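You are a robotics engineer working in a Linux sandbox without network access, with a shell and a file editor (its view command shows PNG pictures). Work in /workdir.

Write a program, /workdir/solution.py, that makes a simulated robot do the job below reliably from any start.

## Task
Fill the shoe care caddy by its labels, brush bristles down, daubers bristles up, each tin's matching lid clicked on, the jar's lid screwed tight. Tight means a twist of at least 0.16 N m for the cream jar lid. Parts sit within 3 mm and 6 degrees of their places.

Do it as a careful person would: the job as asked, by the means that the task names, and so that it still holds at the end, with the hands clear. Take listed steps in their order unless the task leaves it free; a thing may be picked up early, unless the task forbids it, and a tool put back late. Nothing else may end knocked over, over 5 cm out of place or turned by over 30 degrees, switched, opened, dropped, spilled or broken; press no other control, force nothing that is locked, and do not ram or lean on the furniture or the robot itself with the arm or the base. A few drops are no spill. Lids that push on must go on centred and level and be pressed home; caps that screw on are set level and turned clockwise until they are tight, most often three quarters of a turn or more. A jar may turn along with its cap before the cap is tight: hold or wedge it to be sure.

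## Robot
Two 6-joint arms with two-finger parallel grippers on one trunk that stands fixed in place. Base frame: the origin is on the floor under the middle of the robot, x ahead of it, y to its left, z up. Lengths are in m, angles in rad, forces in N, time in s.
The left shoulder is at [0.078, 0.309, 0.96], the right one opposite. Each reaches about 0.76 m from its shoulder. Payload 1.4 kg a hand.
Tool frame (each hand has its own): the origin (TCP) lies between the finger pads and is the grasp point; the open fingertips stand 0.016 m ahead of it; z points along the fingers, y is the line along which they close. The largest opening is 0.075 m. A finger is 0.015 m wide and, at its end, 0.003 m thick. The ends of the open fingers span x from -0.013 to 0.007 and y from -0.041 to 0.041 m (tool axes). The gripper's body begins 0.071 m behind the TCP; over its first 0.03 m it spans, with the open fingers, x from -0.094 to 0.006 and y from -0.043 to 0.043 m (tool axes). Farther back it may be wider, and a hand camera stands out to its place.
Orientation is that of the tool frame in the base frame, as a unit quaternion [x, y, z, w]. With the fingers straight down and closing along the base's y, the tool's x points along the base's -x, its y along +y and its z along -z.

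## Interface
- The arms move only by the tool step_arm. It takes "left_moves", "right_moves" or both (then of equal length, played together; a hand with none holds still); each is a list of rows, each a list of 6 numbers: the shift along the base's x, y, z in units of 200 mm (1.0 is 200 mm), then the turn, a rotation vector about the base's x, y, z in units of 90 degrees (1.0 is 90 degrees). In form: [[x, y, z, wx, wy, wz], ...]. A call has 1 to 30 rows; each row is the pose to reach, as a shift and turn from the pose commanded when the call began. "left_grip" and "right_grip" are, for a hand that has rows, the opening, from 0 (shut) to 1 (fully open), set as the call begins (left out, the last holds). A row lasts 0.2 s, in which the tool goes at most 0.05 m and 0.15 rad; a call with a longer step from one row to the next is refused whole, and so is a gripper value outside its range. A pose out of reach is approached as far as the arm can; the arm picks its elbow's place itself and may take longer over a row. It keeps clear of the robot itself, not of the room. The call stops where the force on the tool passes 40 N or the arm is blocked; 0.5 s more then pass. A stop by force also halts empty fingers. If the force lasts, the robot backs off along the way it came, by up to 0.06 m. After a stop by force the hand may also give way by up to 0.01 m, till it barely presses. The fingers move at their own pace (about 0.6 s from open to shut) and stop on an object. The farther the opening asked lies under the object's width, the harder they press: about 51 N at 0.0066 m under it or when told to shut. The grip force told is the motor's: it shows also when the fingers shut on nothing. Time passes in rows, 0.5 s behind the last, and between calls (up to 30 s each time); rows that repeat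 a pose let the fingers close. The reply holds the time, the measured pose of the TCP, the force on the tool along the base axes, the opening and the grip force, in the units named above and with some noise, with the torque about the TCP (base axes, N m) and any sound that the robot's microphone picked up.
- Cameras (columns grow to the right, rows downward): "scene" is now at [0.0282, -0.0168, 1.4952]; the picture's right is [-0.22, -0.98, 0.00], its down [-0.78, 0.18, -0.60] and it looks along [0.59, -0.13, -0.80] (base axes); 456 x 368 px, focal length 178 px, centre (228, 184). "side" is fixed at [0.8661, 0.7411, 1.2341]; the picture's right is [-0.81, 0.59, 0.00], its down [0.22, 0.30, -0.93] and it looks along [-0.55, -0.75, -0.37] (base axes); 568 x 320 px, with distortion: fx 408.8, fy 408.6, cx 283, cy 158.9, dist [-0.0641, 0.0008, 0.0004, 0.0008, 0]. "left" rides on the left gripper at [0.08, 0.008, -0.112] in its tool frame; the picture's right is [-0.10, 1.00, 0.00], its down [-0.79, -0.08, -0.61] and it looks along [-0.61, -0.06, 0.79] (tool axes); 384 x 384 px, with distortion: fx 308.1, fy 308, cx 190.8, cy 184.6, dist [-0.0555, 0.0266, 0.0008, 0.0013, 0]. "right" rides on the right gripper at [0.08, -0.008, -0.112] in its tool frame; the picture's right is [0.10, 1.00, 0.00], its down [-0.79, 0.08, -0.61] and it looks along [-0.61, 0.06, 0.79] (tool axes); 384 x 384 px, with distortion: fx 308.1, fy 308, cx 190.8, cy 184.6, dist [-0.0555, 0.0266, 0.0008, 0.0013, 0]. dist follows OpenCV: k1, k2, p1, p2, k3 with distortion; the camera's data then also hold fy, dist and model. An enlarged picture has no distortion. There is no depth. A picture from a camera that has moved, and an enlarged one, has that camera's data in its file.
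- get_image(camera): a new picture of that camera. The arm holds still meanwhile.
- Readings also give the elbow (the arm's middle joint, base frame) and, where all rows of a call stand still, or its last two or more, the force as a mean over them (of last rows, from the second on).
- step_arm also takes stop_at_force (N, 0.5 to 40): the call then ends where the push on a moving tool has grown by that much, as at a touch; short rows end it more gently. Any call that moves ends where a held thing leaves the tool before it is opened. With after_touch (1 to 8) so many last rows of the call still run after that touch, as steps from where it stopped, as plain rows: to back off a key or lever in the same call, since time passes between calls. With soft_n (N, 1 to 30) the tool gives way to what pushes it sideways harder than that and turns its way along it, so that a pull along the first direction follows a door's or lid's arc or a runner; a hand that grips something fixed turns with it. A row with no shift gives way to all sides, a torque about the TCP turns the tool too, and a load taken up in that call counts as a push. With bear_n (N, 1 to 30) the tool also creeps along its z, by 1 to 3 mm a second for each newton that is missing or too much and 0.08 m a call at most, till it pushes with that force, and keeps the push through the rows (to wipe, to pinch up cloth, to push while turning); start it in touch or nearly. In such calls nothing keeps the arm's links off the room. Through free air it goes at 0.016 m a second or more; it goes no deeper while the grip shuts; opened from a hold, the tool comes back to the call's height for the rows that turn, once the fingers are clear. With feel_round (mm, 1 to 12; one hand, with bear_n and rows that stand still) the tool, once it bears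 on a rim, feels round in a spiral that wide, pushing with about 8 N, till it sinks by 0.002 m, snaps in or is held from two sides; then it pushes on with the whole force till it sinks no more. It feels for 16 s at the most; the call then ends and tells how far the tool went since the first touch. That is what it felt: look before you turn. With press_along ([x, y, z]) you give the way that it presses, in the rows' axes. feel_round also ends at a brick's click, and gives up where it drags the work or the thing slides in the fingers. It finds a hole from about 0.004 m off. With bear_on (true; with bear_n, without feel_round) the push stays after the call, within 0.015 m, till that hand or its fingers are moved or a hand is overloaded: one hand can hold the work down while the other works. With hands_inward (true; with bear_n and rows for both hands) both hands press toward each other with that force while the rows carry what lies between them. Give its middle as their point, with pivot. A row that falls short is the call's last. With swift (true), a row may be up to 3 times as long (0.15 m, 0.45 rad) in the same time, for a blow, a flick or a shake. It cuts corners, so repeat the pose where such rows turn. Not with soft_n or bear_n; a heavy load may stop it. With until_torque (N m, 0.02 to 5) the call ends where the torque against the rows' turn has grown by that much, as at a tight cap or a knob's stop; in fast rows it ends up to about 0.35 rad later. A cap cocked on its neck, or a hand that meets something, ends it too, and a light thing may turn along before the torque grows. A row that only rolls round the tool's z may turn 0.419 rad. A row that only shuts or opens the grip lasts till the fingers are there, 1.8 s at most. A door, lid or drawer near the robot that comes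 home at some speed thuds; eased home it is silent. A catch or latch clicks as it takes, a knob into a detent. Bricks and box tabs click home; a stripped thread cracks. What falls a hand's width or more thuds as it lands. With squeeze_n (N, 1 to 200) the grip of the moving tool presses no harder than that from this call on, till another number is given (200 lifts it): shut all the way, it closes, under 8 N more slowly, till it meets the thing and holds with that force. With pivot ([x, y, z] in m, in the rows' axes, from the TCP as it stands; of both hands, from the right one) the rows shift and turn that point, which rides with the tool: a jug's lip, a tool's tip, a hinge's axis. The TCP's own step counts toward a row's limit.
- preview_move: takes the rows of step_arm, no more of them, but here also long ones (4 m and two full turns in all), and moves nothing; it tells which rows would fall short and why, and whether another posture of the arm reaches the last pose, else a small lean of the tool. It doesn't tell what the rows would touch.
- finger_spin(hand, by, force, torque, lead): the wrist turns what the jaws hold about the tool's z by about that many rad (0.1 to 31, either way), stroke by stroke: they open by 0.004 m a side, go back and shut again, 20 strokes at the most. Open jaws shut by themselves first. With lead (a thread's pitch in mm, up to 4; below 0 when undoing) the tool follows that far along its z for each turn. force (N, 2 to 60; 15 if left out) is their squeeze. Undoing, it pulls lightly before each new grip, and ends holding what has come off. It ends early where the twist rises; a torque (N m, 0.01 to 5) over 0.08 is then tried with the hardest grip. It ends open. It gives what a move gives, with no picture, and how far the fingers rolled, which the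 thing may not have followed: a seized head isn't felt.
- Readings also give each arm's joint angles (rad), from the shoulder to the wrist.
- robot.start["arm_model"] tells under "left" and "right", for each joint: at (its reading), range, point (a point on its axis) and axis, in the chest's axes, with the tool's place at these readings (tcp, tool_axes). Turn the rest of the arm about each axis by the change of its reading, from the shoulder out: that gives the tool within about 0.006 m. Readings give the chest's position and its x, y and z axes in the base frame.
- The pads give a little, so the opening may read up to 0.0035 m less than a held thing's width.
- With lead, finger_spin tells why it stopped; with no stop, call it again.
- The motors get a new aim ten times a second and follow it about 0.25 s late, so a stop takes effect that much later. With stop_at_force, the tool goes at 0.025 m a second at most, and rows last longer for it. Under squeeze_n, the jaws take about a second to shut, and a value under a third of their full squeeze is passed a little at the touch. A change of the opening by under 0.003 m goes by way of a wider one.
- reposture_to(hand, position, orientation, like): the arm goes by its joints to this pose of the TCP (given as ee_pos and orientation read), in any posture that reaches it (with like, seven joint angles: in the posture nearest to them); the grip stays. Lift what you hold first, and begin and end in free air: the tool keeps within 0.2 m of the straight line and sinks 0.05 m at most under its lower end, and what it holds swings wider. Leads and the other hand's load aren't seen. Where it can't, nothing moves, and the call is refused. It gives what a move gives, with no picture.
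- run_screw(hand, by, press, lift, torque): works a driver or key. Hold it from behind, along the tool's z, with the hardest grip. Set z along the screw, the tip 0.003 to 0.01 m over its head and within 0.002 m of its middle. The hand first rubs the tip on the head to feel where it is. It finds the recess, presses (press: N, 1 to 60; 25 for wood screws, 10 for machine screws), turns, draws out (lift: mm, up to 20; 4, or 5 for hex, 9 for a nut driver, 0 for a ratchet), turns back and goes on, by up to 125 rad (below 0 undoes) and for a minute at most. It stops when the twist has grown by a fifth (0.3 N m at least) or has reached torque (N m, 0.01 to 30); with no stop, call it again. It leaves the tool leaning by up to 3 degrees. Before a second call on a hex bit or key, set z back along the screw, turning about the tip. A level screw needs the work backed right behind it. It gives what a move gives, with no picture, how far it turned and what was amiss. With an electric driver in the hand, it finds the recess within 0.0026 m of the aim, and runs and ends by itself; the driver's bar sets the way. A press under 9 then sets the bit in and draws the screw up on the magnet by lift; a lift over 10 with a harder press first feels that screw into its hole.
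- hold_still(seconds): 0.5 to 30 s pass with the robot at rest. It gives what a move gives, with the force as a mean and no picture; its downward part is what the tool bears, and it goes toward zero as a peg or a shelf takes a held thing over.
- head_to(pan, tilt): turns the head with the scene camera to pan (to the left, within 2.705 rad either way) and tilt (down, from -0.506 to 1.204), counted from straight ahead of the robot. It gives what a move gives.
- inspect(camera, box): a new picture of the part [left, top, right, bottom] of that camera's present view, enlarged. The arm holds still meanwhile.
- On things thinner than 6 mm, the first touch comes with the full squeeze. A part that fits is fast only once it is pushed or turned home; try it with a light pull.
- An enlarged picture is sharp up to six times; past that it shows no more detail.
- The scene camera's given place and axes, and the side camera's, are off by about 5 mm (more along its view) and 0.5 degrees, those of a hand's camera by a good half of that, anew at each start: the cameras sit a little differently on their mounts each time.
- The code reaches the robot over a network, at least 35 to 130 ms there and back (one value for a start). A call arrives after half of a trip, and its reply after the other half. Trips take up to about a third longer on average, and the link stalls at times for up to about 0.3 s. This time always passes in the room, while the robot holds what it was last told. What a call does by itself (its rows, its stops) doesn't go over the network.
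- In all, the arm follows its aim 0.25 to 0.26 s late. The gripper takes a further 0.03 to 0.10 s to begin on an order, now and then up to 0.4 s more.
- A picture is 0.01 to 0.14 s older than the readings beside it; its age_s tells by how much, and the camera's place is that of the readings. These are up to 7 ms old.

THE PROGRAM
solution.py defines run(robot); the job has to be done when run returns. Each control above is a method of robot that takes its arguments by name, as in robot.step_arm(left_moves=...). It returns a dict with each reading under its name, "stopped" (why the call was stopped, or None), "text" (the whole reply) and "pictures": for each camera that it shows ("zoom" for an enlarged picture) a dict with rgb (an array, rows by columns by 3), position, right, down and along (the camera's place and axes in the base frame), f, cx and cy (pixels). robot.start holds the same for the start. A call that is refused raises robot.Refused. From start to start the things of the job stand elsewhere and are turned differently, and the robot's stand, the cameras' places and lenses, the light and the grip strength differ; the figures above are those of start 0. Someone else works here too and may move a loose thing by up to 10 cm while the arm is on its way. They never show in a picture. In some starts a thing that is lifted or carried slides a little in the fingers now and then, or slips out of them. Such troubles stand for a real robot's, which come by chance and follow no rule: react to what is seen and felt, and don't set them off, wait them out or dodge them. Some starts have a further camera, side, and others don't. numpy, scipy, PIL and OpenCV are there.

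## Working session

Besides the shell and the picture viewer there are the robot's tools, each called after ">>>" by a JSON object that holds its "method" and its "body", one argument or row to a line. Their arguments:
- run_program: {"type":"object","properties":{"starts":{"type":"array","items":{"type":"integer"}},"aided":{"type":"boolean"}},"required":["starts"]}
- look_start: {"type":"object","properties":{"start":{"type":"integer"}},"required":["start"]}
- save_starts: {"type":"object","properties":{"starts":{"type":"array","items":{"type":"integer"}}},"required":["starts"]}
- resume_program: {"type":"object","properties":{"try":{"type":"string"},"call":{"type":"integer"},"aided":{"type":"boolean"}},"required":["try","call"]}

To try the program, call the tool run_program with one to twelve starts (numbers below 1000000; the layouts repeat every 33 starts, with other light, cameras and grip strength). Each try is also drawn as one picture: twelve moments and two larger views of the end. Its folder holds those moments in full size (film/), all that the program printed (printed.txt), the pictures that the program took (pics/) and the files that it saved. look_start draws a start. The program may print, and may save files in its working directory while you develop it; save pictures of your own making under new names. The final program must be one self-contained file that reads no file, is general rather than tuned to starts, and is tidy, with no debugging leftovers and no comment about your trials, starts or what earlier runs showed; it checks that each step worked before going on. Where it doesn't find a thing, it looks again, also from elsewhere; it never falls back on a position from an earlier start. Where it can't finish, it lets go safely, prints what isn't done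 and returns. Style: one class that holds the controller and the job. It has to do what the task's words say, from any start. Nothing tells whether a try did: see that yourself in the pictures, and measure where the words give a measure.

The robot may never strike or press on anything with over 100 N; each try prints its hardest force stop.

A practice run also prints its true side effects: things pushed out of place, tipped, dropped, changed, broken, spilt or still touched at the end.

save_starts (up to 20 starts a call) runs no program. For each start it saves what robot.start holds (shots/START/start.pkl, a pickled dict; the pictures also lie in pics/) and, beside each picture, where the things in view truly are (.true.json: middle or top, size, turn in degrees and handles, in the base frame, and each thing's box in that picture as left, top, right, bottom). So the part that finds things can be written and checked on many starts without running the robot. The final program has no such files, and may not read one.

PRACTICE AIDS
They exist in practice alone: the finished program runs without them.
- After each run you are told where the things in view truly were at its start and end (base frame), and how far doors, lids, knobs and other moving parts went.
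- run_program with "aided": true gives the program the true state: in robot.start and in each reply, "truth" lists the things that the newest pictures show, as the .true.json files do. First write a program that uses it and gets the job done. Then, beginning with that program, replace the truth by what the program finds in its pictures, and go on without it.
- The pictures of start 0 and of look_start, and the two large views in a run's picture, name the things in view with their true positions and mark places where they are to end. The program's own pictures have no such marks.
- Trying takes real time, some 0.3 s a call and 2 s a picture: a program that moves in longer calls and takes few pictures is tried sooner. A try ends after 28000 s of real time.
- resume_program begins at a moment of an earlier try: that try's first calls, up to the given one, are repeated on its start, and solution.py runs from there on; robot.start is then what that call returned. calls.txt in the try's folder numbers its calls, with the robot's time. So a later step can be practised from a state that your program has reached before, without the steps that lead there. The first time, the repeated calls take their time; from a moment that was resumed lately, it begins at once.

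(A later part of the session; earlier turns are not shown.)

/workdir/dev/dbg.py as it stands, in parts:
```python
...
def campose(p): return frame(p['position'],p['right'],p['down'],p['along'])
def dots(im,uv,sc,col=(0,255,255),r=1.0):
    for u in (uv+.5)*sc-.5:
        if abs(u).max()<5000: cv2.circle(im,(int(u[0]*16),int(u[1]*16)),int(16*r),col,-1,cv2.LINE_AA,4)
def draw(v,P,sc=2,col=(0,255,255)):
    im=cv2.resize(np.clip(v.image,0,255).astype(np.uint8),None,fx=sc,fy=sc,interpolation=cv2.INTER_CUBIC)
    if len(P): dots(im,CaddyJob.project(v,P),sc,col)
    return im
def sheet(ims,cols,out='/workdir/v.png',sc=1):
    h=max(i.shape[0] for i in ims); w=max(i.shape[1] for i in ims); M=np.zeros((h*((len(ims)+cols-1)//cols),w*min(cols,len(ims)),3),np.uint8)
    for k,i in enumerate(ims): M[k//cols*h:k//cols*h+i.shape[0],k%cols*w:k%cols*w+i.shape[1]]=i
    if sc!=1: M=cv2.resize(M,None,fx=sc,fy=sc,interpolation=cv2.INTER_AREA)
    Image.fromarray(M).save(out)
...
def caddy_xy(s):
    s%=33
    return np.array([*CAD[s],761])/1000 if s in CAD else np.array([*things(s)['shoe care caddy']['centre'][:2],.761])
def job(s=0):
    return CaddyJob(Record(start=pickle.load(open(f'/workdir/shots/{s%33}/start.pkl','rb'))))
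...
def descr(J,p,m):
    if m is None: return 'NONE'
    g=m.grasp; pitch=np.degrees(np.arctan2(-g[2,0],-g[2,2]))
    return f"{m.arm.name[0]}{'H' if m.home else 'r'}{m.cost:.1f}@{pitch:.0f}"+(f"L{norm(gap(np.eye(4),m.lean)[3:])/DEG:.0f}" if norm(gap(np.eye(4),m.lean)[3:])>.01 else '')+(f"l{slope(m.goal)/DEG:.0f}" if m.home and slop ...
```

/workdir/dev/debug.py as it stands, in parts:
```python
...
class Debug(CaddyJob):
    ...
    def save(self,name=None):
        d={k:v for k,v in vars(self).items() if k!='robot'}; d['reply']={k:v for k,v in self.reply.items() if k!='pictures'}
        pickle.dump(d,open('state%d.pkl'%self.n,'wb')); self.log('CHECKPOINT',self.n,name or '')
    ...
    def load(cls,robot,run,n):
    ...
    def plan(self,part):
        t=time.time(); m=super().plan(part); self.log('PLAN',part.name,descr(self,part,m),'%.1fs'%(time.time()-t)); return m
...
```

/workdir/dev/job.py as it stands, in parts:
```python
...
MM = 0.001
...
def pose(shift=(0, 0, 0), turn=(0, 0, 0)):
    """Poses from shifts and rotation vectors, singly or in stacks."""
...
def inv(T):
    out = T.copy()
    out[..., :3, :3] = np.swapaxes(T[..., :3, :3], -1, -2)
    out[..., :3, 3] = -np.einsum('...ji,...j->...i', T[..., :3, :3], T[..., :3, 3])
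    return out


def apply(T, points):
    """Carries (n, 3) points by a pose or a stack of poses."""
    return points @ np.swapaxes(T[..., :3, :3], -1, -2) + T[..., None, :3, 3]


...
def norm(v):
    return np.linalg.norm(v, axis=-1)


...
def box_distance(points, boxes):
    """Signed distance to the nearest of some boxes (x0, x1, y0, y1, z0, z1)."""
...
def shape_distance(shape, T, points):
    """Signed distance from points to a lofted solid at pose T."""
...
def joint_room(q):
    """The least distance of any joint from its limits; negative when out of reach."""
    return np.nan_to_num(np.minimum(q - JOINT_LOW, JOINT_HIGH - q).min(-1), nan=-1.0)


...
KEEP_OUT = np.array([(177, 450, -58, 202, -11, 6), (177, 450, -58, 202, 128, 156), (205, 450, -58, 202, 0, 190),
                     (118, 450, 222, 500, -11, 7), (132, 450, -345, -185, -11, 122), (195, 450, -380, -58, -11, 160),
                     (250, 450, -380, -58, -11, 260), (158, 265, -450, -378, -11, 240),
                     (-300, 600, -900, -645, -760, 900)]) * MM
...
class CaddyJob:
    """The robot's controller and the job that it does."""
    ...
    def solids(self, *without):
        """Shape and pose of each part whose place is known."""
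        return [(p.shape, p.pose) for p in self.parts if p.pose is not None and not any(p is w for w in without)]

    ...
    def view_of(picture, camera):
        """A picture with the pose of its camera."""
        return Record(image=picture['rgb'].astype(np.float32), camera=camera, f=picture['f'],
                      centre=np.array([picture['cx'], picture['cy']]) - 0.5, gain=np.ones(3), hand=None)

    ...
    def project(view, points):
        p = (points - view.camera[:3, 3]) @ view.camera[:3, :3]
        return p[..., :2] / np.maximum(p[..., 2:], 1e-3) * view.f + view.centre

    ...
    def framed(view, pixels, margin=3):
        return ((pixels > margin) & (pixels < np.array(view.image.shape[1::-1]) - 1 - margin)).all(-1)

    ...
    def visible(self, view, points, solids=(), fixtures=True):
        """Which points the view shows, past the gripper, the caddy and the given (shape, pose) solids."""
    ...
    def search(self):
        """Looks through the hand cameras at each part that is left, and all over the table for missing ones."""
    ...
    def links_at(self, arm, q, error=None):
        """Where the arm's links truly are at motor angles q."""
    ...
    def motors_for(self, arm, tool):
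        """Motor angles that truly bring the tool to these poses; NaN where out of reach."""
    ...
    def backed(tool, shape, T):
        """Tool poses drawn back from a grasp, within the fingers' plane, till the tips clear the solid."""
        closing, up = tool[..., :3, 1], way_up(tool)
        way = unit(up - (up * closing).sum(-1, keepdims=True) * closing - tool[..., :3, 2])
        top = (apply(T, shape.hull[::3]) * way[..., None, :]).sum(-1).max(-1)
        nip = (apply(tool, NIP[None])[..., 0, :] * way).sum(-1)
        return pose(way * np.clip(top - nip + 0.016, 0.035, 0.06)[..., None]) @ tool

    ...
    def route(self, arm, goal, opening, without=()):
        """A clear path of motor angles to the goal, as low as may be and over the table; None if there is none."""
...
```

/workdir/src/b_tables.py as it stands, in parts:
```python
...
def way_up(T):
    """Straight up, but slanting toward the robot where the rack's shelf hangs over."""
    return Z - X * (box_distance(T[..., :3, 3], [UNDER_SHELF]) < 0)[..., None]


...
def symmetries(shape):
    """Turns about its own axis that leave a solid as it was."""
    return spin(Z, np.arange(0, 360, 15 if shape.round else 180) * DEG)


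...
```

```bash
cd /workdir && cat > dev/t50.py <<'E'
from debug import *
J=Debug.__new__(Debug); vars(J).update(pickle.load(open('/workdir/runs/056_start1075/state48.pkl','rb'))); J.log=lambda *a:None
p=J.parts[0]; m=CaddyJob.plan(J,p); print(descr(J,p,m),m.width); arm=m.arm
tool=m.start@m.lean@m.grasp; goal=J.motors_for(arm,J.backed(tool,p.shape,m.start))
legs=J.route(arm,goal,max(m.opening,arm.opening)); path=np.vstack(legs)
T=J.links_at(arm,path)[-1]; f=FINGER_BALLS[:,:3]+m.opening/2*Y; B=np.vstack([f,f*(1,-1,1),BODY_BALLS[:,:3]]); R=np.r_[FINGER_BALLS[:,3],FINGER_BALLS[:,3],BODY_BALLS[:,3]]
d=(shape_distance(p.shape,p.pose,apply(T,B))-R).min(1); print([len(l) for l in legs]); print((d*1000).round()[-22:]); print((T[-22::3,:3,3]*1000).round())
J=Debug.__new__(Debug); vars(J).update(pickle.load(open('/workdir/runs/056_start1075/state59.pkl','rb'))); J.log=lambda *a:None
p=J.parts[0]
def worst(arm,q,op):
    _,el,wr,_,tool=J.links_at(arm,q); f=FINGER_BALLS[:,:3]+op/2*Y; out=[]
    for n,T,P,B in (('fin',tool,f,FINGER_BALLS),('fin',tool,f*(1,-1,1),FINGER_BALLS),('body',tool,BODY_BALLS[:,:3],BODY_BALLS),('wrist',wr,WRIST_BALLS[:,:3],WRIST_BALLS),('fore',el,FOREARM_BALLS[:,:3],FOREARM_BALLS)):
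        c=apply(T,P)
        D=[('trunk',box_distance(apply(inv(J.base),c),TRUNK))]+[('G%d'%i,box_distance(c,[b])) for i,b in enumerate(GROUND)]+[('K%d'%i,box_distance(c,[b])) for i,b in enumerate(KEEP_OUT)]
        for mm,d in D:
            k=(d-B[:,3]).argmin(); out.append(((d-B[:,3])[k]/MM,f'{n}({B[k,0]/MM:.0f},{B[k,2]/MM:.0f})-{mm}'))
    return min(out)
R=[]
for arm in J.arms:
  for P in p.pose@symmetries(p.shape):
    for g,G in enumerate(p.grasps.tools):
        t=P@G
        if t[2,2]>.1 or abs(t[2,1])>.45: continue
        Q=[J.motors_for(arm,x) for x in (t,J.backed(t,p.shape,P),pose(.015*way_up(t))@t)]
        if min(joint_room(q) for q in Q)<=0: continue
        op=p.grasps.widths[g]+.016
        R.append((min(worst(arm,q,op)[0] for q in Q),arm,g,t,Q,op))
R.sort(key=lambda x:-x[0]); seen=set()
for r,arm,g,t,Q,op in R:
    key=(arm.name,round(np.degrees(np.arcsin(-t[2,0]))/10),round(np.degrees(np.arctan2(t[0,1],t[1,1]))/30))
    if key in seen: continue
    seen.add(key); print(arm.name[0],'g',g,'w%.0f pitch %.0f yaw %.0f'%(p.grasps.widths[g]/MM,np.degrees(np.arcsin(-t[2,0])),-np.degrees(np.arctan2(t[0,1],t[1,1]))),*['%.1f %s'%worst(arm,q,op) for q in Q])
    if len(seen)>=10: break
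E
cd dev && time python t50.py
```

```text
rr5.2@55L33(20,-220,t12) 0.0256
[29, 16, 1]
[317. 317. 318. 319. 318. 298. 278. 258. 236. 215. 195. 175. 155. 137. 118. 101.  84.  68.  54.  40.  28.  23.]
[[ -88. -199.  281.]
 [ -97. -166.  281.]
 [ -67. -143.  257.]
 [ -19. -125.  218.]
 [  22. -111.  176.]
 [  57. -100.  132.]
 [  85.  -92.   89.]
 [  99.  -89.   52.]]
r g 946 w36 pitch 40 yaw 4 -10.5 body(80,-112)-G5 -7.7 fin(-32,-58)-K4 -7.4 fin(-32,-58)-K4
r g 948 w36 pitch 30 yaw 4 -21.3 fin(-91,-57)-K5 -12.2 fin(-91,-57)-K5 -21.3 fin(-91,-57)-K5
r g 942 w36 pitch 60 yaw 4 -22.1 body(80,-112)-G1 -12.8 body(80,-112)-G3 -22.8 body(80,-112)-G4
r g 216 w34 pitch 0 yaw 94 -23.3 fin(-6,-58)-K5 -23.2 fin(-6,-58)-K5 -23.3 fin(-6,-58)-K5
r g 945 w36 pitch 45 yaw 4 -23.5 body(80,-112)-G5 -3.6 fin(-50,-47)-K4 -8.5 body(80,-112)-G5
r g 827 w34 pitch 5 yaw 94 -23.7 fin(-6,-58)-K5 -23.8 fin(-6,-58)-K5 -23.7 fin(-6,-58)-K5
r g 941 w36 pitch 65 yaw 4 -24.7 body(80,-112)-G0 -23.4 body(80,-112)-G3 -21.3 body(80,-112)-G2
r g 1075 w34 pitch 25 yaw -86 -26.6 fin(-91,-57)-K5 -24.3 fin(-59,-58)-K5 -26.6 fin(-91,-57)-K5
r g 1077 w34 pitch 15 yaw -86 -27.8 fin(-91,-57)-K5 -27.5 fin(-91,-57)-K5 -27.8 fin(-91,-57)-K5
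l g 1067 w34 pitch 65 yaw -86 -28.2 wrist(74,55)-K1 -20.2 fin(-91,-57)-K5 -21.4 fin(-91,-57)-K5
real	0m8.210s
user	0m7.954s
sys	0m0.291s
```

```bash
cd /workdir && cat > dev/t51.py <<'E'
from dbg import *
d=pickle.load(open('/workdir/runs/056_start1075/views/015.pkl','rb')); v=d['view']; v.image=v.image.astype(np.float32); J=job(0)
print(v.image.shape)
im=draw(v,[],1)
def box(im,v,b,col,sc=1):
    C=np.array([[x,y,z] for x in b[0:2] for y in b[2:4] for z in b[4:6]])
    for i in range(8):
        for k in (1,2,4):
            if not i&k:
                P=np.linspace(C[i],C[i|k],60); P=P[apply(inv(v.camera),P)[:,2]>.03]; 
                if len(P): dots(im,J.project(v,P),sc,col,.7)
cols=[(255,0,0),(0,255,0),(0,0,255),(255,255,0),(255,0,255),(0,255,255),(255,128,0),(255,255,255)]
for b,c in zip(KEEP_OUT[:8],cols): box(im,v,b,c)
Image.fromarray(im).save('/workdir/v.png')
E
cd dev && python t51.py; ls /workdir/shots/19/pics /workdir/start0/pics; python - <<'E'
import json,glob
T={}
for s in range(33):
    for f in glob.glob(f'/workdir/shots/{s}/pics/*.true.json'):
        for t in json.load(open(f))['things']: T.setdefault(t['name'],(s,t))
for k,(s,t) in T.items(): print(s,k,t.get('centre'),t.get('size'),t.get('yaw'))
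E
```

```text
(367, 1302, 3)
/workdir/shots/19/pics:
000_left.json
000_left.png
000_left.true.json
000_right.json
000_right.png
000_right.true.json
000_scene.json
000_scene.png
000_scene.true.json
000_side.json
000_side.png
000_side.true.json

/workdir/start0/pics:
000_left.json
000_left.png
000_right.json
000_right.png
000_scene.json
000_scene.png
000_side.json
000_side.png
0 black wax tin [0.401, 0.1, 0.775] [0.055, 0.055, 0.027] 66.0
0 brown wax tin [0.549, 0.234, 0.769] [0.055, 0.055, 0.027] 134.0
0 red wax tin [0.59, 0.055, 0.775] [0.055, 0.055, 0.027] -90.0
0 shoe cream jar [0.566, 0.145, 0.787] [0.045, 0.045, 0.052] -94.0
0 horsehair brush [0.582, -0.525, 0.779] [0.12, 0.038, 0.037] 173.0
0 suede block [0.409, -0.34, 0.778] [0.036, 0.026, 0.034] -85.0
0 black dauber [0.527, 0.031, 0.811] [0.025, 0.025, 0.1] -115.0
0 white dauber [0.48, -0.01, 0.811] [0.025, 0.025, 0.1] -90.0
0 black wax lid [0.595, -0.435, 0.769] [0.057, 0.057, 0.015] -90.0
0 brown wax lid [0.372, -0.414, 0.766] [0.057, 0.057, 0.015] -88.0
0 red wax lid [0.39, -0.576, 0.769] [0.057, 0.057, 0.015] -29.0
0 cream jar lid [0.385, 0.206, 0.765] [0.046, 0.046, 0.016] 171.0
1 shoe care work board [0.515, -0.05, 0.768] [0.82, 0.265, 0.036] -90.0
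1 shoe care caddy [0.535, -0.05, 0.782] [0.306, 0.188, 0.042] -90.0
3 loose side post [0.661, -0.105, 0.926] [0.008, 0.077, 0.159] -112.0
3 lower side post [0.641, -0.2, 0.832] [0.008, 0.077, 0.159] -88.0
4 spray trigger [0.672, -0.462, 0.948] None None
4 shoe cleaner spray bottle [0.646, -0.464, 0.872] [0.099, 0.05, 0.245] -174.0
24 spare rack shelf [0.64, 0.312, 0.758] [0.252, 0.262, 0.017] -94.0
```

```bash
cd /workdir && cat > dev/t51.py <<'E'
from dbg import *
J=job(0)
def box(im,v,b,col,sc=1):
    C=np.array([[x,y,z] for x in b[0:2] for y in b[2:4] for z in b[4:6]])
    for i in range(8):
        for k in (1,2,4):
            if not i&k:
                P=np.linspace(C[i],C[i|k],60); P=P[apply(inv(v.camera),P)[:,2]>.03]; 
                if len(P): dots(im,J.project(v,P),sc,col,.7)
cols=[(255,0,0),(0,255,0),(0,0,255),(255,255,0),(255,0,255),(0,255,255),(255,128,0),(255,255,255)]
run=glob.glob('/workdir/runs/056_start1075')[0]
print([(int(f[-7:-4]),pickle.load(open(f,'rb'))['n']) for f in sorted(glob.glob(run+'/views/*.pkl'))][-22:])
ims=[]
for k in map(int,sys.argv[1:]):
    d=pickle.load(open(f'{run}/views/{k:03d}.pkl','rb')); v=d['view']; v.image=v.image.astype(np.float32)
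    im=draw(v,[],2)
    for b,c in zip(KEEP_OUT[:8],cols): box(im,v,b,c,2)
    ims.append(im)
if ims: sheet(ims,2)
E
cd dev && python t51.py; grep -E "cal (left|right) v" ../runs/056_start1075/log.txt | tail -4 | cut -c1-60; ls ../runs/056_start1075/film ../runs/056_start1075/pics | head -30
```

```text
[(61, 391), (62, 396), (63, 406), (64, 409), (65, 464), (66, 469), (67, 473), (68, 484), (69, 491), (70, 501), (71, 507), (72, 511), (73, 521), (74, 526), (75, 537), (76, 542), (77, 544), (78, 548), (79, 550), (80, 554), (81, 556), (82, 560)]
 537 1004.8  cal right v75 sup 0.74 n 84 jump [0.3 -0.6 -0.1
 544 1028.7  cal right v77 sup 0.68 n 113 jump [0.1 0.8 0.9 
 550 1049.2  cal right v79 sup 0.66 n 147 jump [-0.1 0.1 0.0
 556 1070.2  cal right v81 sup 0.68 n 157 jump [-0.4 -0.1 -0
../runs/056_start1075/film:
00_0s.png
01_54s.png
02_104s.png
03_132s.png
04_180s.png
05_271s.png
06_341s.png
07_469s.png
08_590s.png
09_731s.png
10_1000s.png
11_1078s.png

../runs/056_start1075/pics:
000_left.json
000_left.png
000_right.json
000_right.png
000_scene.json
000_scene.png
000_side.json
000_side.png
005_scene.json
005_scene.png
006_zoom.json
006_zoom.png
007_zoom.json
007_zoom.png
008_zoom.json
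```

View /workdir/shots/19/pics/000_side.png

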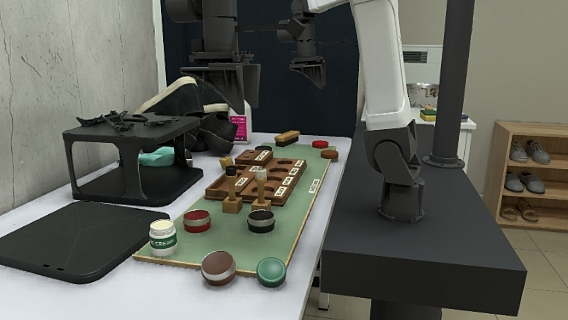

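```bash
cd /workdir/dev && python t51.py 77 79 81 14 >/dev/null; cp ../v.png ../v1.png; python - <<'E'
from dbg import *
ims=[]
for f in ('006_zoom','007_zoom','008_zoom'):
    im=np.array(Image.open(f'/workdir/runs/056_start1075/pics/{f}.png').convert('RGB')); print(im.shape, json.load(open(f'/workdir/runs/056_start1075/pics/{f}.json')).keys()); ims.append(im)
sheet(ims,2,'/workdir/v2.png')
E
```

```text
(368, 456, 3) dict_keys(['position', 'right', 'down', 'along', 'f', 'cx', 'cy', 'age_s'])
(368, 456, 3) dict_keys(['position', 'right', 'down', 'along', 'f', 'cx', 'cy', 'age_s'])
(368, 456, 3) dict_keys(['position', 'right', 'down', 'along', 'f', 'cx', 'cy', 'age_s'])
```

View /workdir/v1.png

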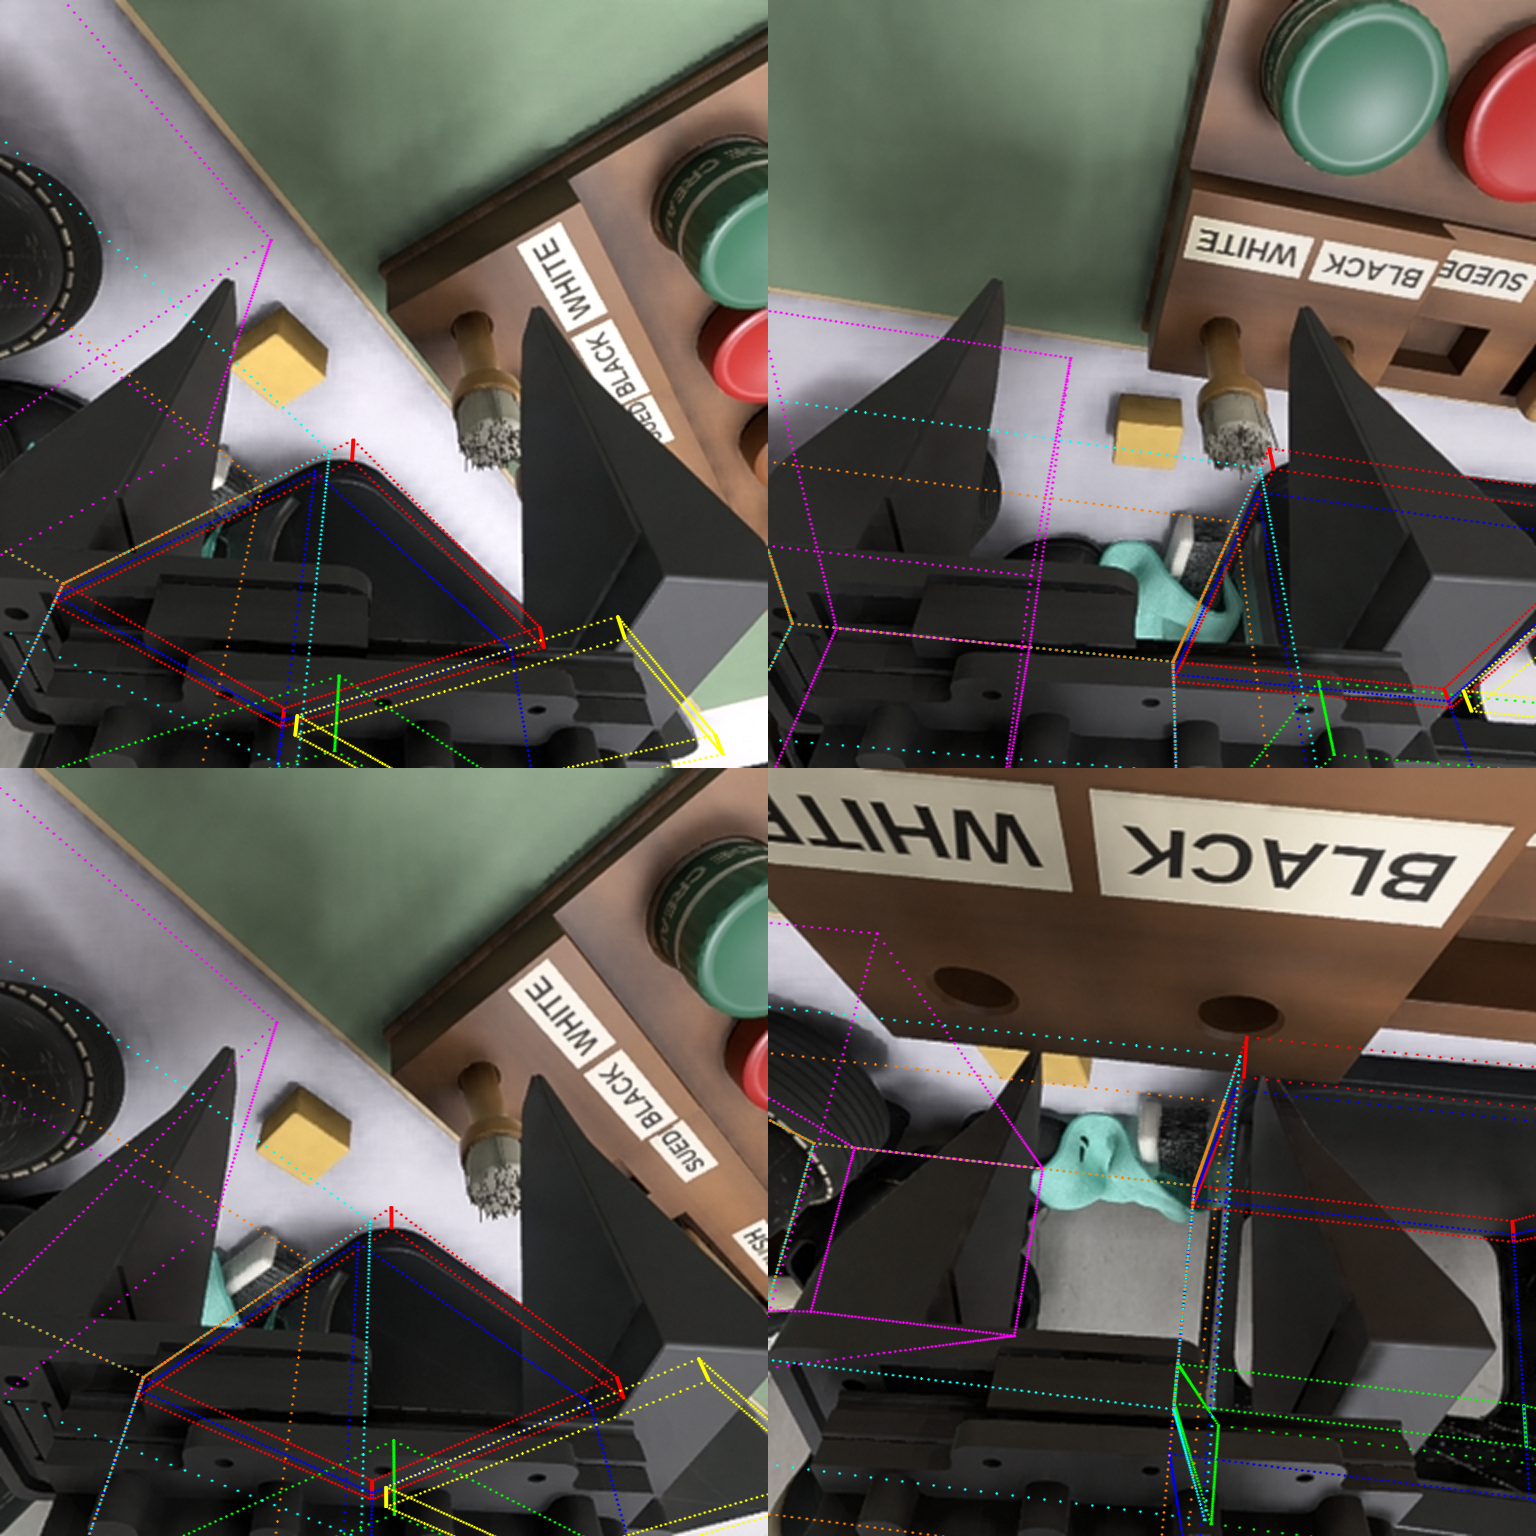

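View /workdir/v2.png

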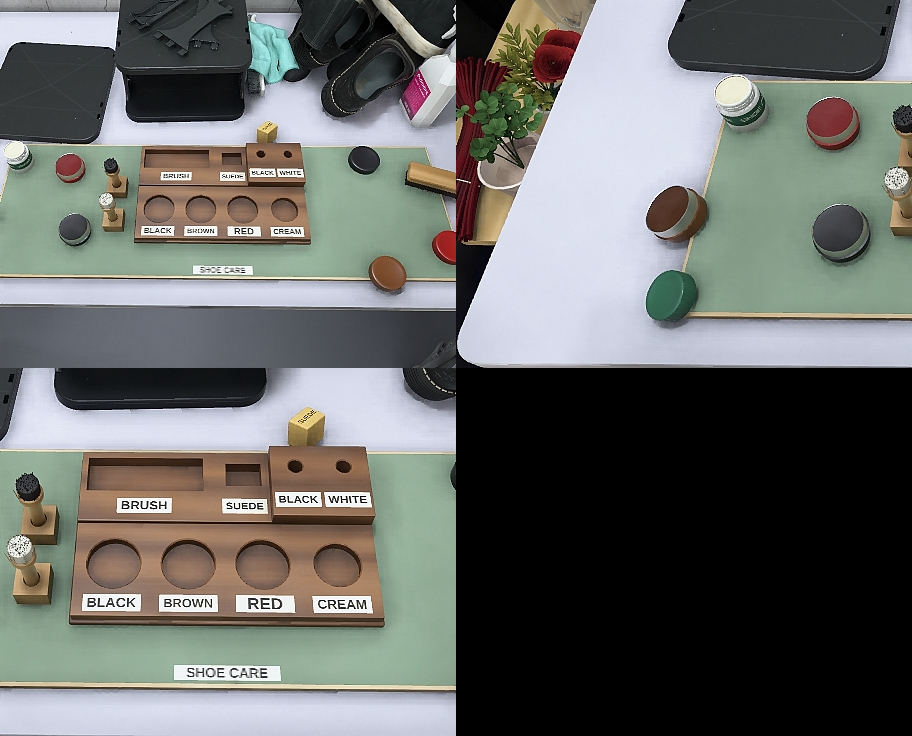

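```bash
cd /workdir && cat > dev/t52.py <<'E'
import glob,re,numpy as np
n=0
for f in sorted(glob.glob('/workdir/runs/0[45]*/log.txt')):
    run=f.split('/')[-2]
    if run[:3] in('049','054','053'): continue
    n+=1; last={}; picked={}; cur=None; k=0
    for l in open(f):
        m=re.search(r'MOVE (.+?) [lr][Hr]\d',l)
        if m: cur=m.group(1); k+=1
        if ' pick True' in l: last.pop(cur,None)
        m=re.search(r'found v\d+ (.+?) m [\d.]+ \((\S+) (\S+) (\S+) t(\S+)\)',l) or re.search(r'RESULT (.+?) [lr][Hr]\d.*calls \d+ \((\S+) (\S+) (\S+) t(\S+)\)',l)
        if m:
            p=np.array([float(x) for x in m.groups()[1:]]); nm=m.group(1)
            if nm in last and np.linalg.norm(p[:2]-last[nm][:2])>20: print(run,'L%d'%(int(run.split('start')[1])%33),'move',k,'t',l.split()[1],nm,'(cur %s)'%cur,last[nm],'->',p,round(np.linalg.norm(p[:2]-last[nm][:2])))
            last[nm]=p
print(n)
E
python dev/t52.py
```

```text
040_start46 L13 move 1 t 141.3 suede block (cur suede block) [136.4  90.3   1.7  89.7] -> [146.   71.9   5.4  90.9] 21
040_start51 L18 move 1 t 124.9 suede block (cur suede block) [135.5  16.    1.8  89.8] -> [154.    6.5   3.5  90.1] 21
043_start38 L5 move 3 t 226.9 brush (cur brush) [  59.7 -340.9   -0.7    0.6] -> [ -25.6 -308.2   -0.     0.7] 91
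043_start43 L10 move 2 t 267.6 suede block (cur suede block) [-125.8   58.5   -0.     0.5] -> [-125.4  119.3   -0.     0.3] 61
043_start45 L12 move 4 t 316.1 black lid (cur black lid) [ 6.050e+01 -2.355e+02 -2.000e-01  8.000e-01] -> [ -29.1 -196.4   -0.2    0.8] 98
045_start30 L30 move 2 t 176.6 suede block (cur suede block) [-1.249e+02 -1.769e+02 -1.000e-01  7.000e-01] -> [-1.007e+02 -2.621e+02 -1.000e-01  1.400e+00] 89
045_start79 L13 move 4 t 337.5 suede block (cur suede block) [-87.5 333.1  17.2  90.8] -> [ -7.6 295.4  17.9  90.1] 88
045_start87 L21 move 3 t 247.5 brown tin (cur black tin) [-2.400e+01  2.904e+02 -0.000e+00  2.000e-01] -> [ 1.660e+01  3.365e+02 -0.000e+00  1.000e-01] 61
047_start18 L18 move 9 t 628.4 red tin (cur red tin) [ 4.530e+01  2.643e+02 -0.000e+00  1.000e-01] -> [ 6.980e+01  3.282e+02 -1.000e-01  4.000e-01] 68
050_start45 L12 move 3 t 254.3 black tin (cur black tin) [-8.190e+01  3.222e+02 -1.000e-01  1.000e-01] -> [-9.45e+01  2.30e+02 -1.00e-01  1.00e-01] 93
051_start211 L13 move 2 t 213.4 suede block (cur suede block) [-138.7   48.8   11.9   90.1] -> [-112.2   76.1   12.6   89.9] 38
051_start214 L16 move 7 t 465.7 red tin (cur red tin) [ 6.130e+01  2.703e+02 -1.000e-01  4.000e-01] -> [-2.140e+01  2.853e+02 -1.000e-01  2.000e-01] 84
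051_start217 L19 move 5 t 321.5 black tin (cur black tin) [-7.400e+01  2.564e+02 -0.000e+00  2.000e-01] -> [-1.650e+01  2.339e+02 -1.000e-01  4.000e-01] 62
055_start1062 L6 move 7 t 520.2 red tin (cur red tin) [ 55.  255.6   0.6   0.3] -> [ 9.470e+01  2.542e+02 -1.000e-01  6.000e-01] 40
056_start1069 L13 move 2 t 214.6 suede block (cur suede block) [-137.3   50.3   12.    89.9] -> [-111.3   76.9   12.6   89.8] 37
056_start1069 L13 move 12 t 787.9 cream jar (cur cream jar) [6.640e+01 3.459e+02 1.000e-01 1.600e+00] -> [-5.000e+00  3.373e+02  1.000e-01  1.400e+00] 72
056_start1070 L14 move 6 t 495.0 brown tin (cur brown tin) [ 2.010e+01  3.334e+02 -1.000e-01  5.000e-01] -> [-1.470e+01  2.689e+02 -1.000e-01  4.000e-01] 73
056_start1073 L17 move 7 t 517.8 red tin (cur red tin) [5.500e+01 2.562e+02 1.000e-01 3.000e-01] -> [ 60.  186.8  -0.    0.8] 70
056_start1075 L19 move 2 t 169.7 suede block (cur suede block) [128.2 -93.9  -4.2  19.2] -> [ 148.8 -137.5    1.8   89.9] 48
83
```

```bash
cd /workdir && cat > dev/t53.py <<'E'
from dbg import *
import multiprocessing as mp
xs,ys,zs=np.arange(110,330,5),np.arange(-460,-40,5),np.arange(-5,260,5)
P=np.stack(np.meshgrid(xs,ys,zs,indexing='ij'),-1).reshape(-1,3)*MM
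def one(run):
    J=job(0); cnt=np.zeros(len(P),int); n=0
    for f in sorted(glob.glob(run+'/views/*.pkl')):
        d=pickle.load(open(f,'rb')); v=d['view']
        if any(d['held']) or d['n']<14 and v.hand: continue
        if not v.hand and d['n']>10: continue
        v.image=v.image.astype(np.float32)
        for p in J.parts: p.pose=d['poses'][p.name]
        if v.hand and any(p.pose is None for p in J.parts): continue
        loc=apply(inv(v.camera),P); uv=J.project(v,P); ok=(loc[:,2]>.05)&J.framed(v,uv)
        if ok.sum()<500: continue
        im=v.image; light=((im.min(2)>105)&(im.max(2)-im.min(2)<45)).astype(np.uint8); light=cv2.erode(light,np.ones((5,5),np.uint8))
        i=np.nonzero(ok)[0]; u=uv[i].round().astype(int); i=i[light[u[:,1],u[:,0]]>0]
        if not len(i): continue
        i=i[J.visible(v,P[i],J.solids())]; cnt[i]+=1; n+=1
    return cnt,n
runs=sorted(glob.glob('/workdir/runs/05[56]_*'))
with mp.Pool(2) as p: R=p.map(one,runs)
print([r[1] for r in R]); C=np.array([r[0]>0 for r in R]).sum(0).reshape(len(xs),len(ys),len(zs))
np.savez('/workdir/dev/carve.npz',C=C,xs=xs,ys=ys,zs=zs)
E
cd dev && time timeout 500 python t53.py
```

```text
[27, 29, 25, 20, 23, 19, 25, 27, 22, 27, 18, 25, 26, 29, 24, 18, 26, 28, 27, 21, 26, 18, 25, 28]
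real	1m33.303s
user	2m58.103s
sys	0m3.500s
```

```bash
cd /workdir && python - <<'E'
import numpy as np
d=np.load('dev/carve.npz'); C,xs,ys,zs=d['C'],d['xs'],d['ys'],d['zs']
occ=C<3
print('top of uncarved (cm); rows x, cols y from -460..-45 step 10')
print('    ',' '.join('%2d'%(-y//10) for y in ys[::2]))
for i in range(0,len(xs),2):
    print(xs[i],'',' '.join(' .' if not occ[i,j].any() else '%2d'%(zs[np.nonzero(occ[i,j])[0][-1]]//10) for j in range(0,len(ys),2)))
for z in (20,50,80,110):
    k=list(zs).index(z); print('z',z,'first uncarved x per y:',' '.join('%d:%s'%(ys[j],xs[occ[:,j,k].argmax()] if occ[:,j,k].any() else '-') for j in range(16,len(ys),3)))
E
```

```text
top of uncarved (cm); rows x, cols y from -460..-45 step 10
     46 45 44 43 42 41 40 39 38 37 36 35 34 33 32 31 30 29 28 27 26 25 24 23 22 21 20 19 18 17 16 15 14 13 12 11 10  9  8  7  6  5
110  25 25 25 25 25 25 25 25 25 25 25 25 25 25 25 25 25 25 25 25 25 25 25 25 25 25 25 25 25 25 25 25 25 25 25 25 25 25 25 25 25 25
120  25 25 25 25 25 25 25 25 25 25 25 25 25 25 25 25 25 25 25 25 25 25 25 25 25 25 25 25 25 25 25 25 25 25 25 25 25 25 25 25 25 25
130  25 25 25 25 25 25 25 25 25 25 25 25 25 25 25 25 25 25 25 25 25 25 25 25 25 25 25 25 25 25 25 25 25 25 25 25 25 25 25 25 25 25
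140  25 25 25 25 25 25 25 25 25 25 25 25 25 25 25 25 25 25 25 25 25 25 25 25 25 25 25 25 25 25 25 25 25 25 25 25 25 25 25 25 25 25
150  25 25 25 25 25 25 25 25 25 25 25 25 25 25 25 25 25 25 25 25 25 25 25 25 25 25 25 25 25 25 25 25 25 25 25 25 25 25 25 25 25 25
160  25 25 25 25 25 25 25 25 25 25 25 25 25 25 25 25 25 25 25 25 25 25 25 25 25 25 25 25 25 25 25 25 25 25 25 25 25 25 25 25 25 25
170  25 25 25 25 25 25 25 25 25 25 25 25 25 25 25 25 25 25 25 25 25 25 25 25 25 25 25 25 25 25 25 25 25 25 25 25 25 25 25 25 25 25
180  25 25 25 25 25 25 25 25 25 25 25 25 25 25 25 25 25 25 25 25 25 25 25 25 25 25 25 25 25 25 25 25 25 25 25 25 25 25 25 25 25 25
190  25 25 25 25 25 25 25 25 25 25 25 25 25 25 25 25 25 25 25 25 25 25 25 25 25 25 25 25 25 25 25 25 25 25 25 25 25 25 25 25 25 25
200  25 25 25 25 25 25 25 25 25 25 25 25 25 25 25 25 25 25 25 25 25 25 25 25 25 25 25 25 25 25 25 25 25 25 25 25 25 25 25 25 25 25
210  25 25 25 25 25 25 25 25 25 25 25 25 25 25 25 25 25 25 25 25 25 25 25 25 25 25 25 25 25 25 25 25 25 25 25 25 25 25 25 25 25 25
220  25 25 25 25 25 25 25 25 25 25 25 25 25 25 25 25 25 25 25 25 25 25 25 25 25 25 25 25 25 25 25 25 25 25 25 25 25 25 25 25 25 25
230  25 25 25 25 25 25 25 25 25 25 25 25 25 25 25 25 25 25 25 25 25 25 25 25 25 25 25 25 25 25 25 25 25 25 25 25 25 25 25 25 25 25
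240  25 25 25 25 25 25 25 25 25 25 25 25 25 25 25 25 25 25 25 25 25 25 25 25 25 25 25 25 25 25 25 25 25 25 25 25 25 25 25 25 25 25
250  25 25 25 25 25 25 25 25 25 25 25 25 25 25 25 25 25 25 25 25 25 25 25 25 25 25 25 25 25 25 25 25 25 25 25 25 25 25 25 25 25 25
260  25 25 25 25 25 25 25 25 25 25 25 25 25 25 25 25 25 25 25 25 25 25 25 25 25 25 25 25 25 25 25 25 25 25 25 25 25 25 25 25 25 25
270  25 25 25 25 25 25 25 25 25 25 25 25 25 25 25 25 25 25 25 25 25 25 25 25 25 25 25 25 25 25 25 25 25 25 25 25 25 25 25 25 25 25
280  25 25 25 25 25 25 25 25 25 25 25 25 25 25 25 25 25 25 25 25 25 25 25 25 25 25 25 25 25 25 25 25 25 25 25 25 25 25 25 25 25 25
290  25 25 25 25 25 25 25 25 25 25 25 25 25 25 25 25 25 25 25 25 25 25 25 25 25 25 25 25 25 25 25 25 25 25 25 25 25 25 25 25 25 25
300  25 25 25 25 25 25 25 25 25 25 25 25 25 25 25 25 25 25 25 25 25 25 25 25 25 25 25 25 25 25 25 25 25 25 25 25 25 25 25 25 25 25
310  25 25 25 25 25 25 25 25 25 25 25 25 25 25 25 25 25 25 25 25 25 25 25 25 25 25 25 25 25 25 25 25 25 25 25 25 25 25 25 25 25 25
320  25 25 25 25 25 25 25 25 25 25 25 25 25 25 25 25 25 25 25 25 25 25 25 25 25 25 25 25 25 25 25 25 25 25 25 25 25 25 25 25 25 25
z 20 first uncarved x per y: -380:185 -365:200 -350:195 -335:190 -320:180 -305:175 -290:165 -275:160 -260:160 -245:165 -230:175 -215:200 -200:240 -185:250 -170:245 -155:240 -140:240 -125:245 -110:250 -95:270 -80:220 -65:210 -50:195
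z 50 first uncarved x per y: -380:165 -365:155 -350:175 -335:175 -320:165 -305:160 -290:150 -275:140 -260:145 -245:150 -230:165 -215:185 -200:195 -185:200 -170:225 -155:220 -140:215 -125:215 -110:220 -95:210 -80:205 -65:195 -50:180
z 80 first uncarved x per y: -380:160 -365:155 -350:150 -335:150 -320:150 -305:145 -290:135 -275:125 -260:125 -245:130 -230:140 -215:135 -200:125 -185:165 -170:200 -155:200 -140:- -125:- -110:- -95:190 -80:175 -65:180 -50:185
z 110 first uncarved x per y: -380:220 -365:215 -350:205 -335:200 -320:190 -305:185 -290:180 -275:185 -260:175 -245:145 -230:135 -215:120 -200:110 -185:130 -170:230 -155:210 -140:- -125:- -110:- -95:165 -80:145 -65:140 -50:225
```

```bash
cd /workdir && cat > dev/t54.py <<'E'
from dbg import *
J=job(0)
NEW=np.array([(132,450,-345,-200,-11,122),(195,450,-380,-200,-11,160),(250,450,-380,-160,-11,260),(238,450,-200,-58,-11,85)])*MM
def box(im,v,b,col,sc=1):
    C=np.array([[x,y,z] for x in b[0:2] for y in b[2:4] for z in b[4:6]])
    for i in range(8):
        for k in (1,2,4):
            if not i&k:
                P=np.linspace(C[i],C[i|k],90); P=P[apply(inv(v.camera),P)[:,2]>.03]; 
                if len(P): dots(im,J.project(v,P),sc,col,.7)
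cols=[(255,0,0),(0,255,0),(0,80,255),(255,255,0)]
ims=[]
def add(v,sc,gam=.6):
    v.image=255*(v.image.astype(np.float32)/255)**gam; im=draw(v,[],sc)
    for b,c in zip(NEW,cols): box(im,v,b,c,sc)
    ims.append(im)
for k in (12,14): add(pickle.load(open(f'/workdir/runs/056_start1075/views/{k:03d}.pkl','rb'))['view'],2)
for s in (19,3):
    st=pickle.load(open(f'/workdir/shots/{s}/start.pkl','rb'))['pictures']
    for cam in ('side',):
        if cam in st:
            p=st[cam]; v=J.view_of(p,pose(-caddy_xy(s))@campose(p)); add(v,4); c=(J.project(v,np.array([[.2,-.2,.08]]))[0]*4).astype(int); ims[-1]=ims[-1][max(c[1]-350,0):c[1]+350,max(c[0]-384,0):c[0]+384]
p=dict(json.load(open('/workdir/runs/056_start1075/pics/006_zoom.json'))); p['rgb']=np.array(Image.open('/workdir/runs/056_start1075/pics/006_zoom.png').convert('RGB'))
if len(ims)<4:
    v=J.view_of(p,pose(-caddy_xy(19))@campose(p)); add(v,3.4); ims[-1]=ims[-1][:600,-768:]
sheet(ims,2)
E
cd dev && python t54.py
```

```text
(no output)
```

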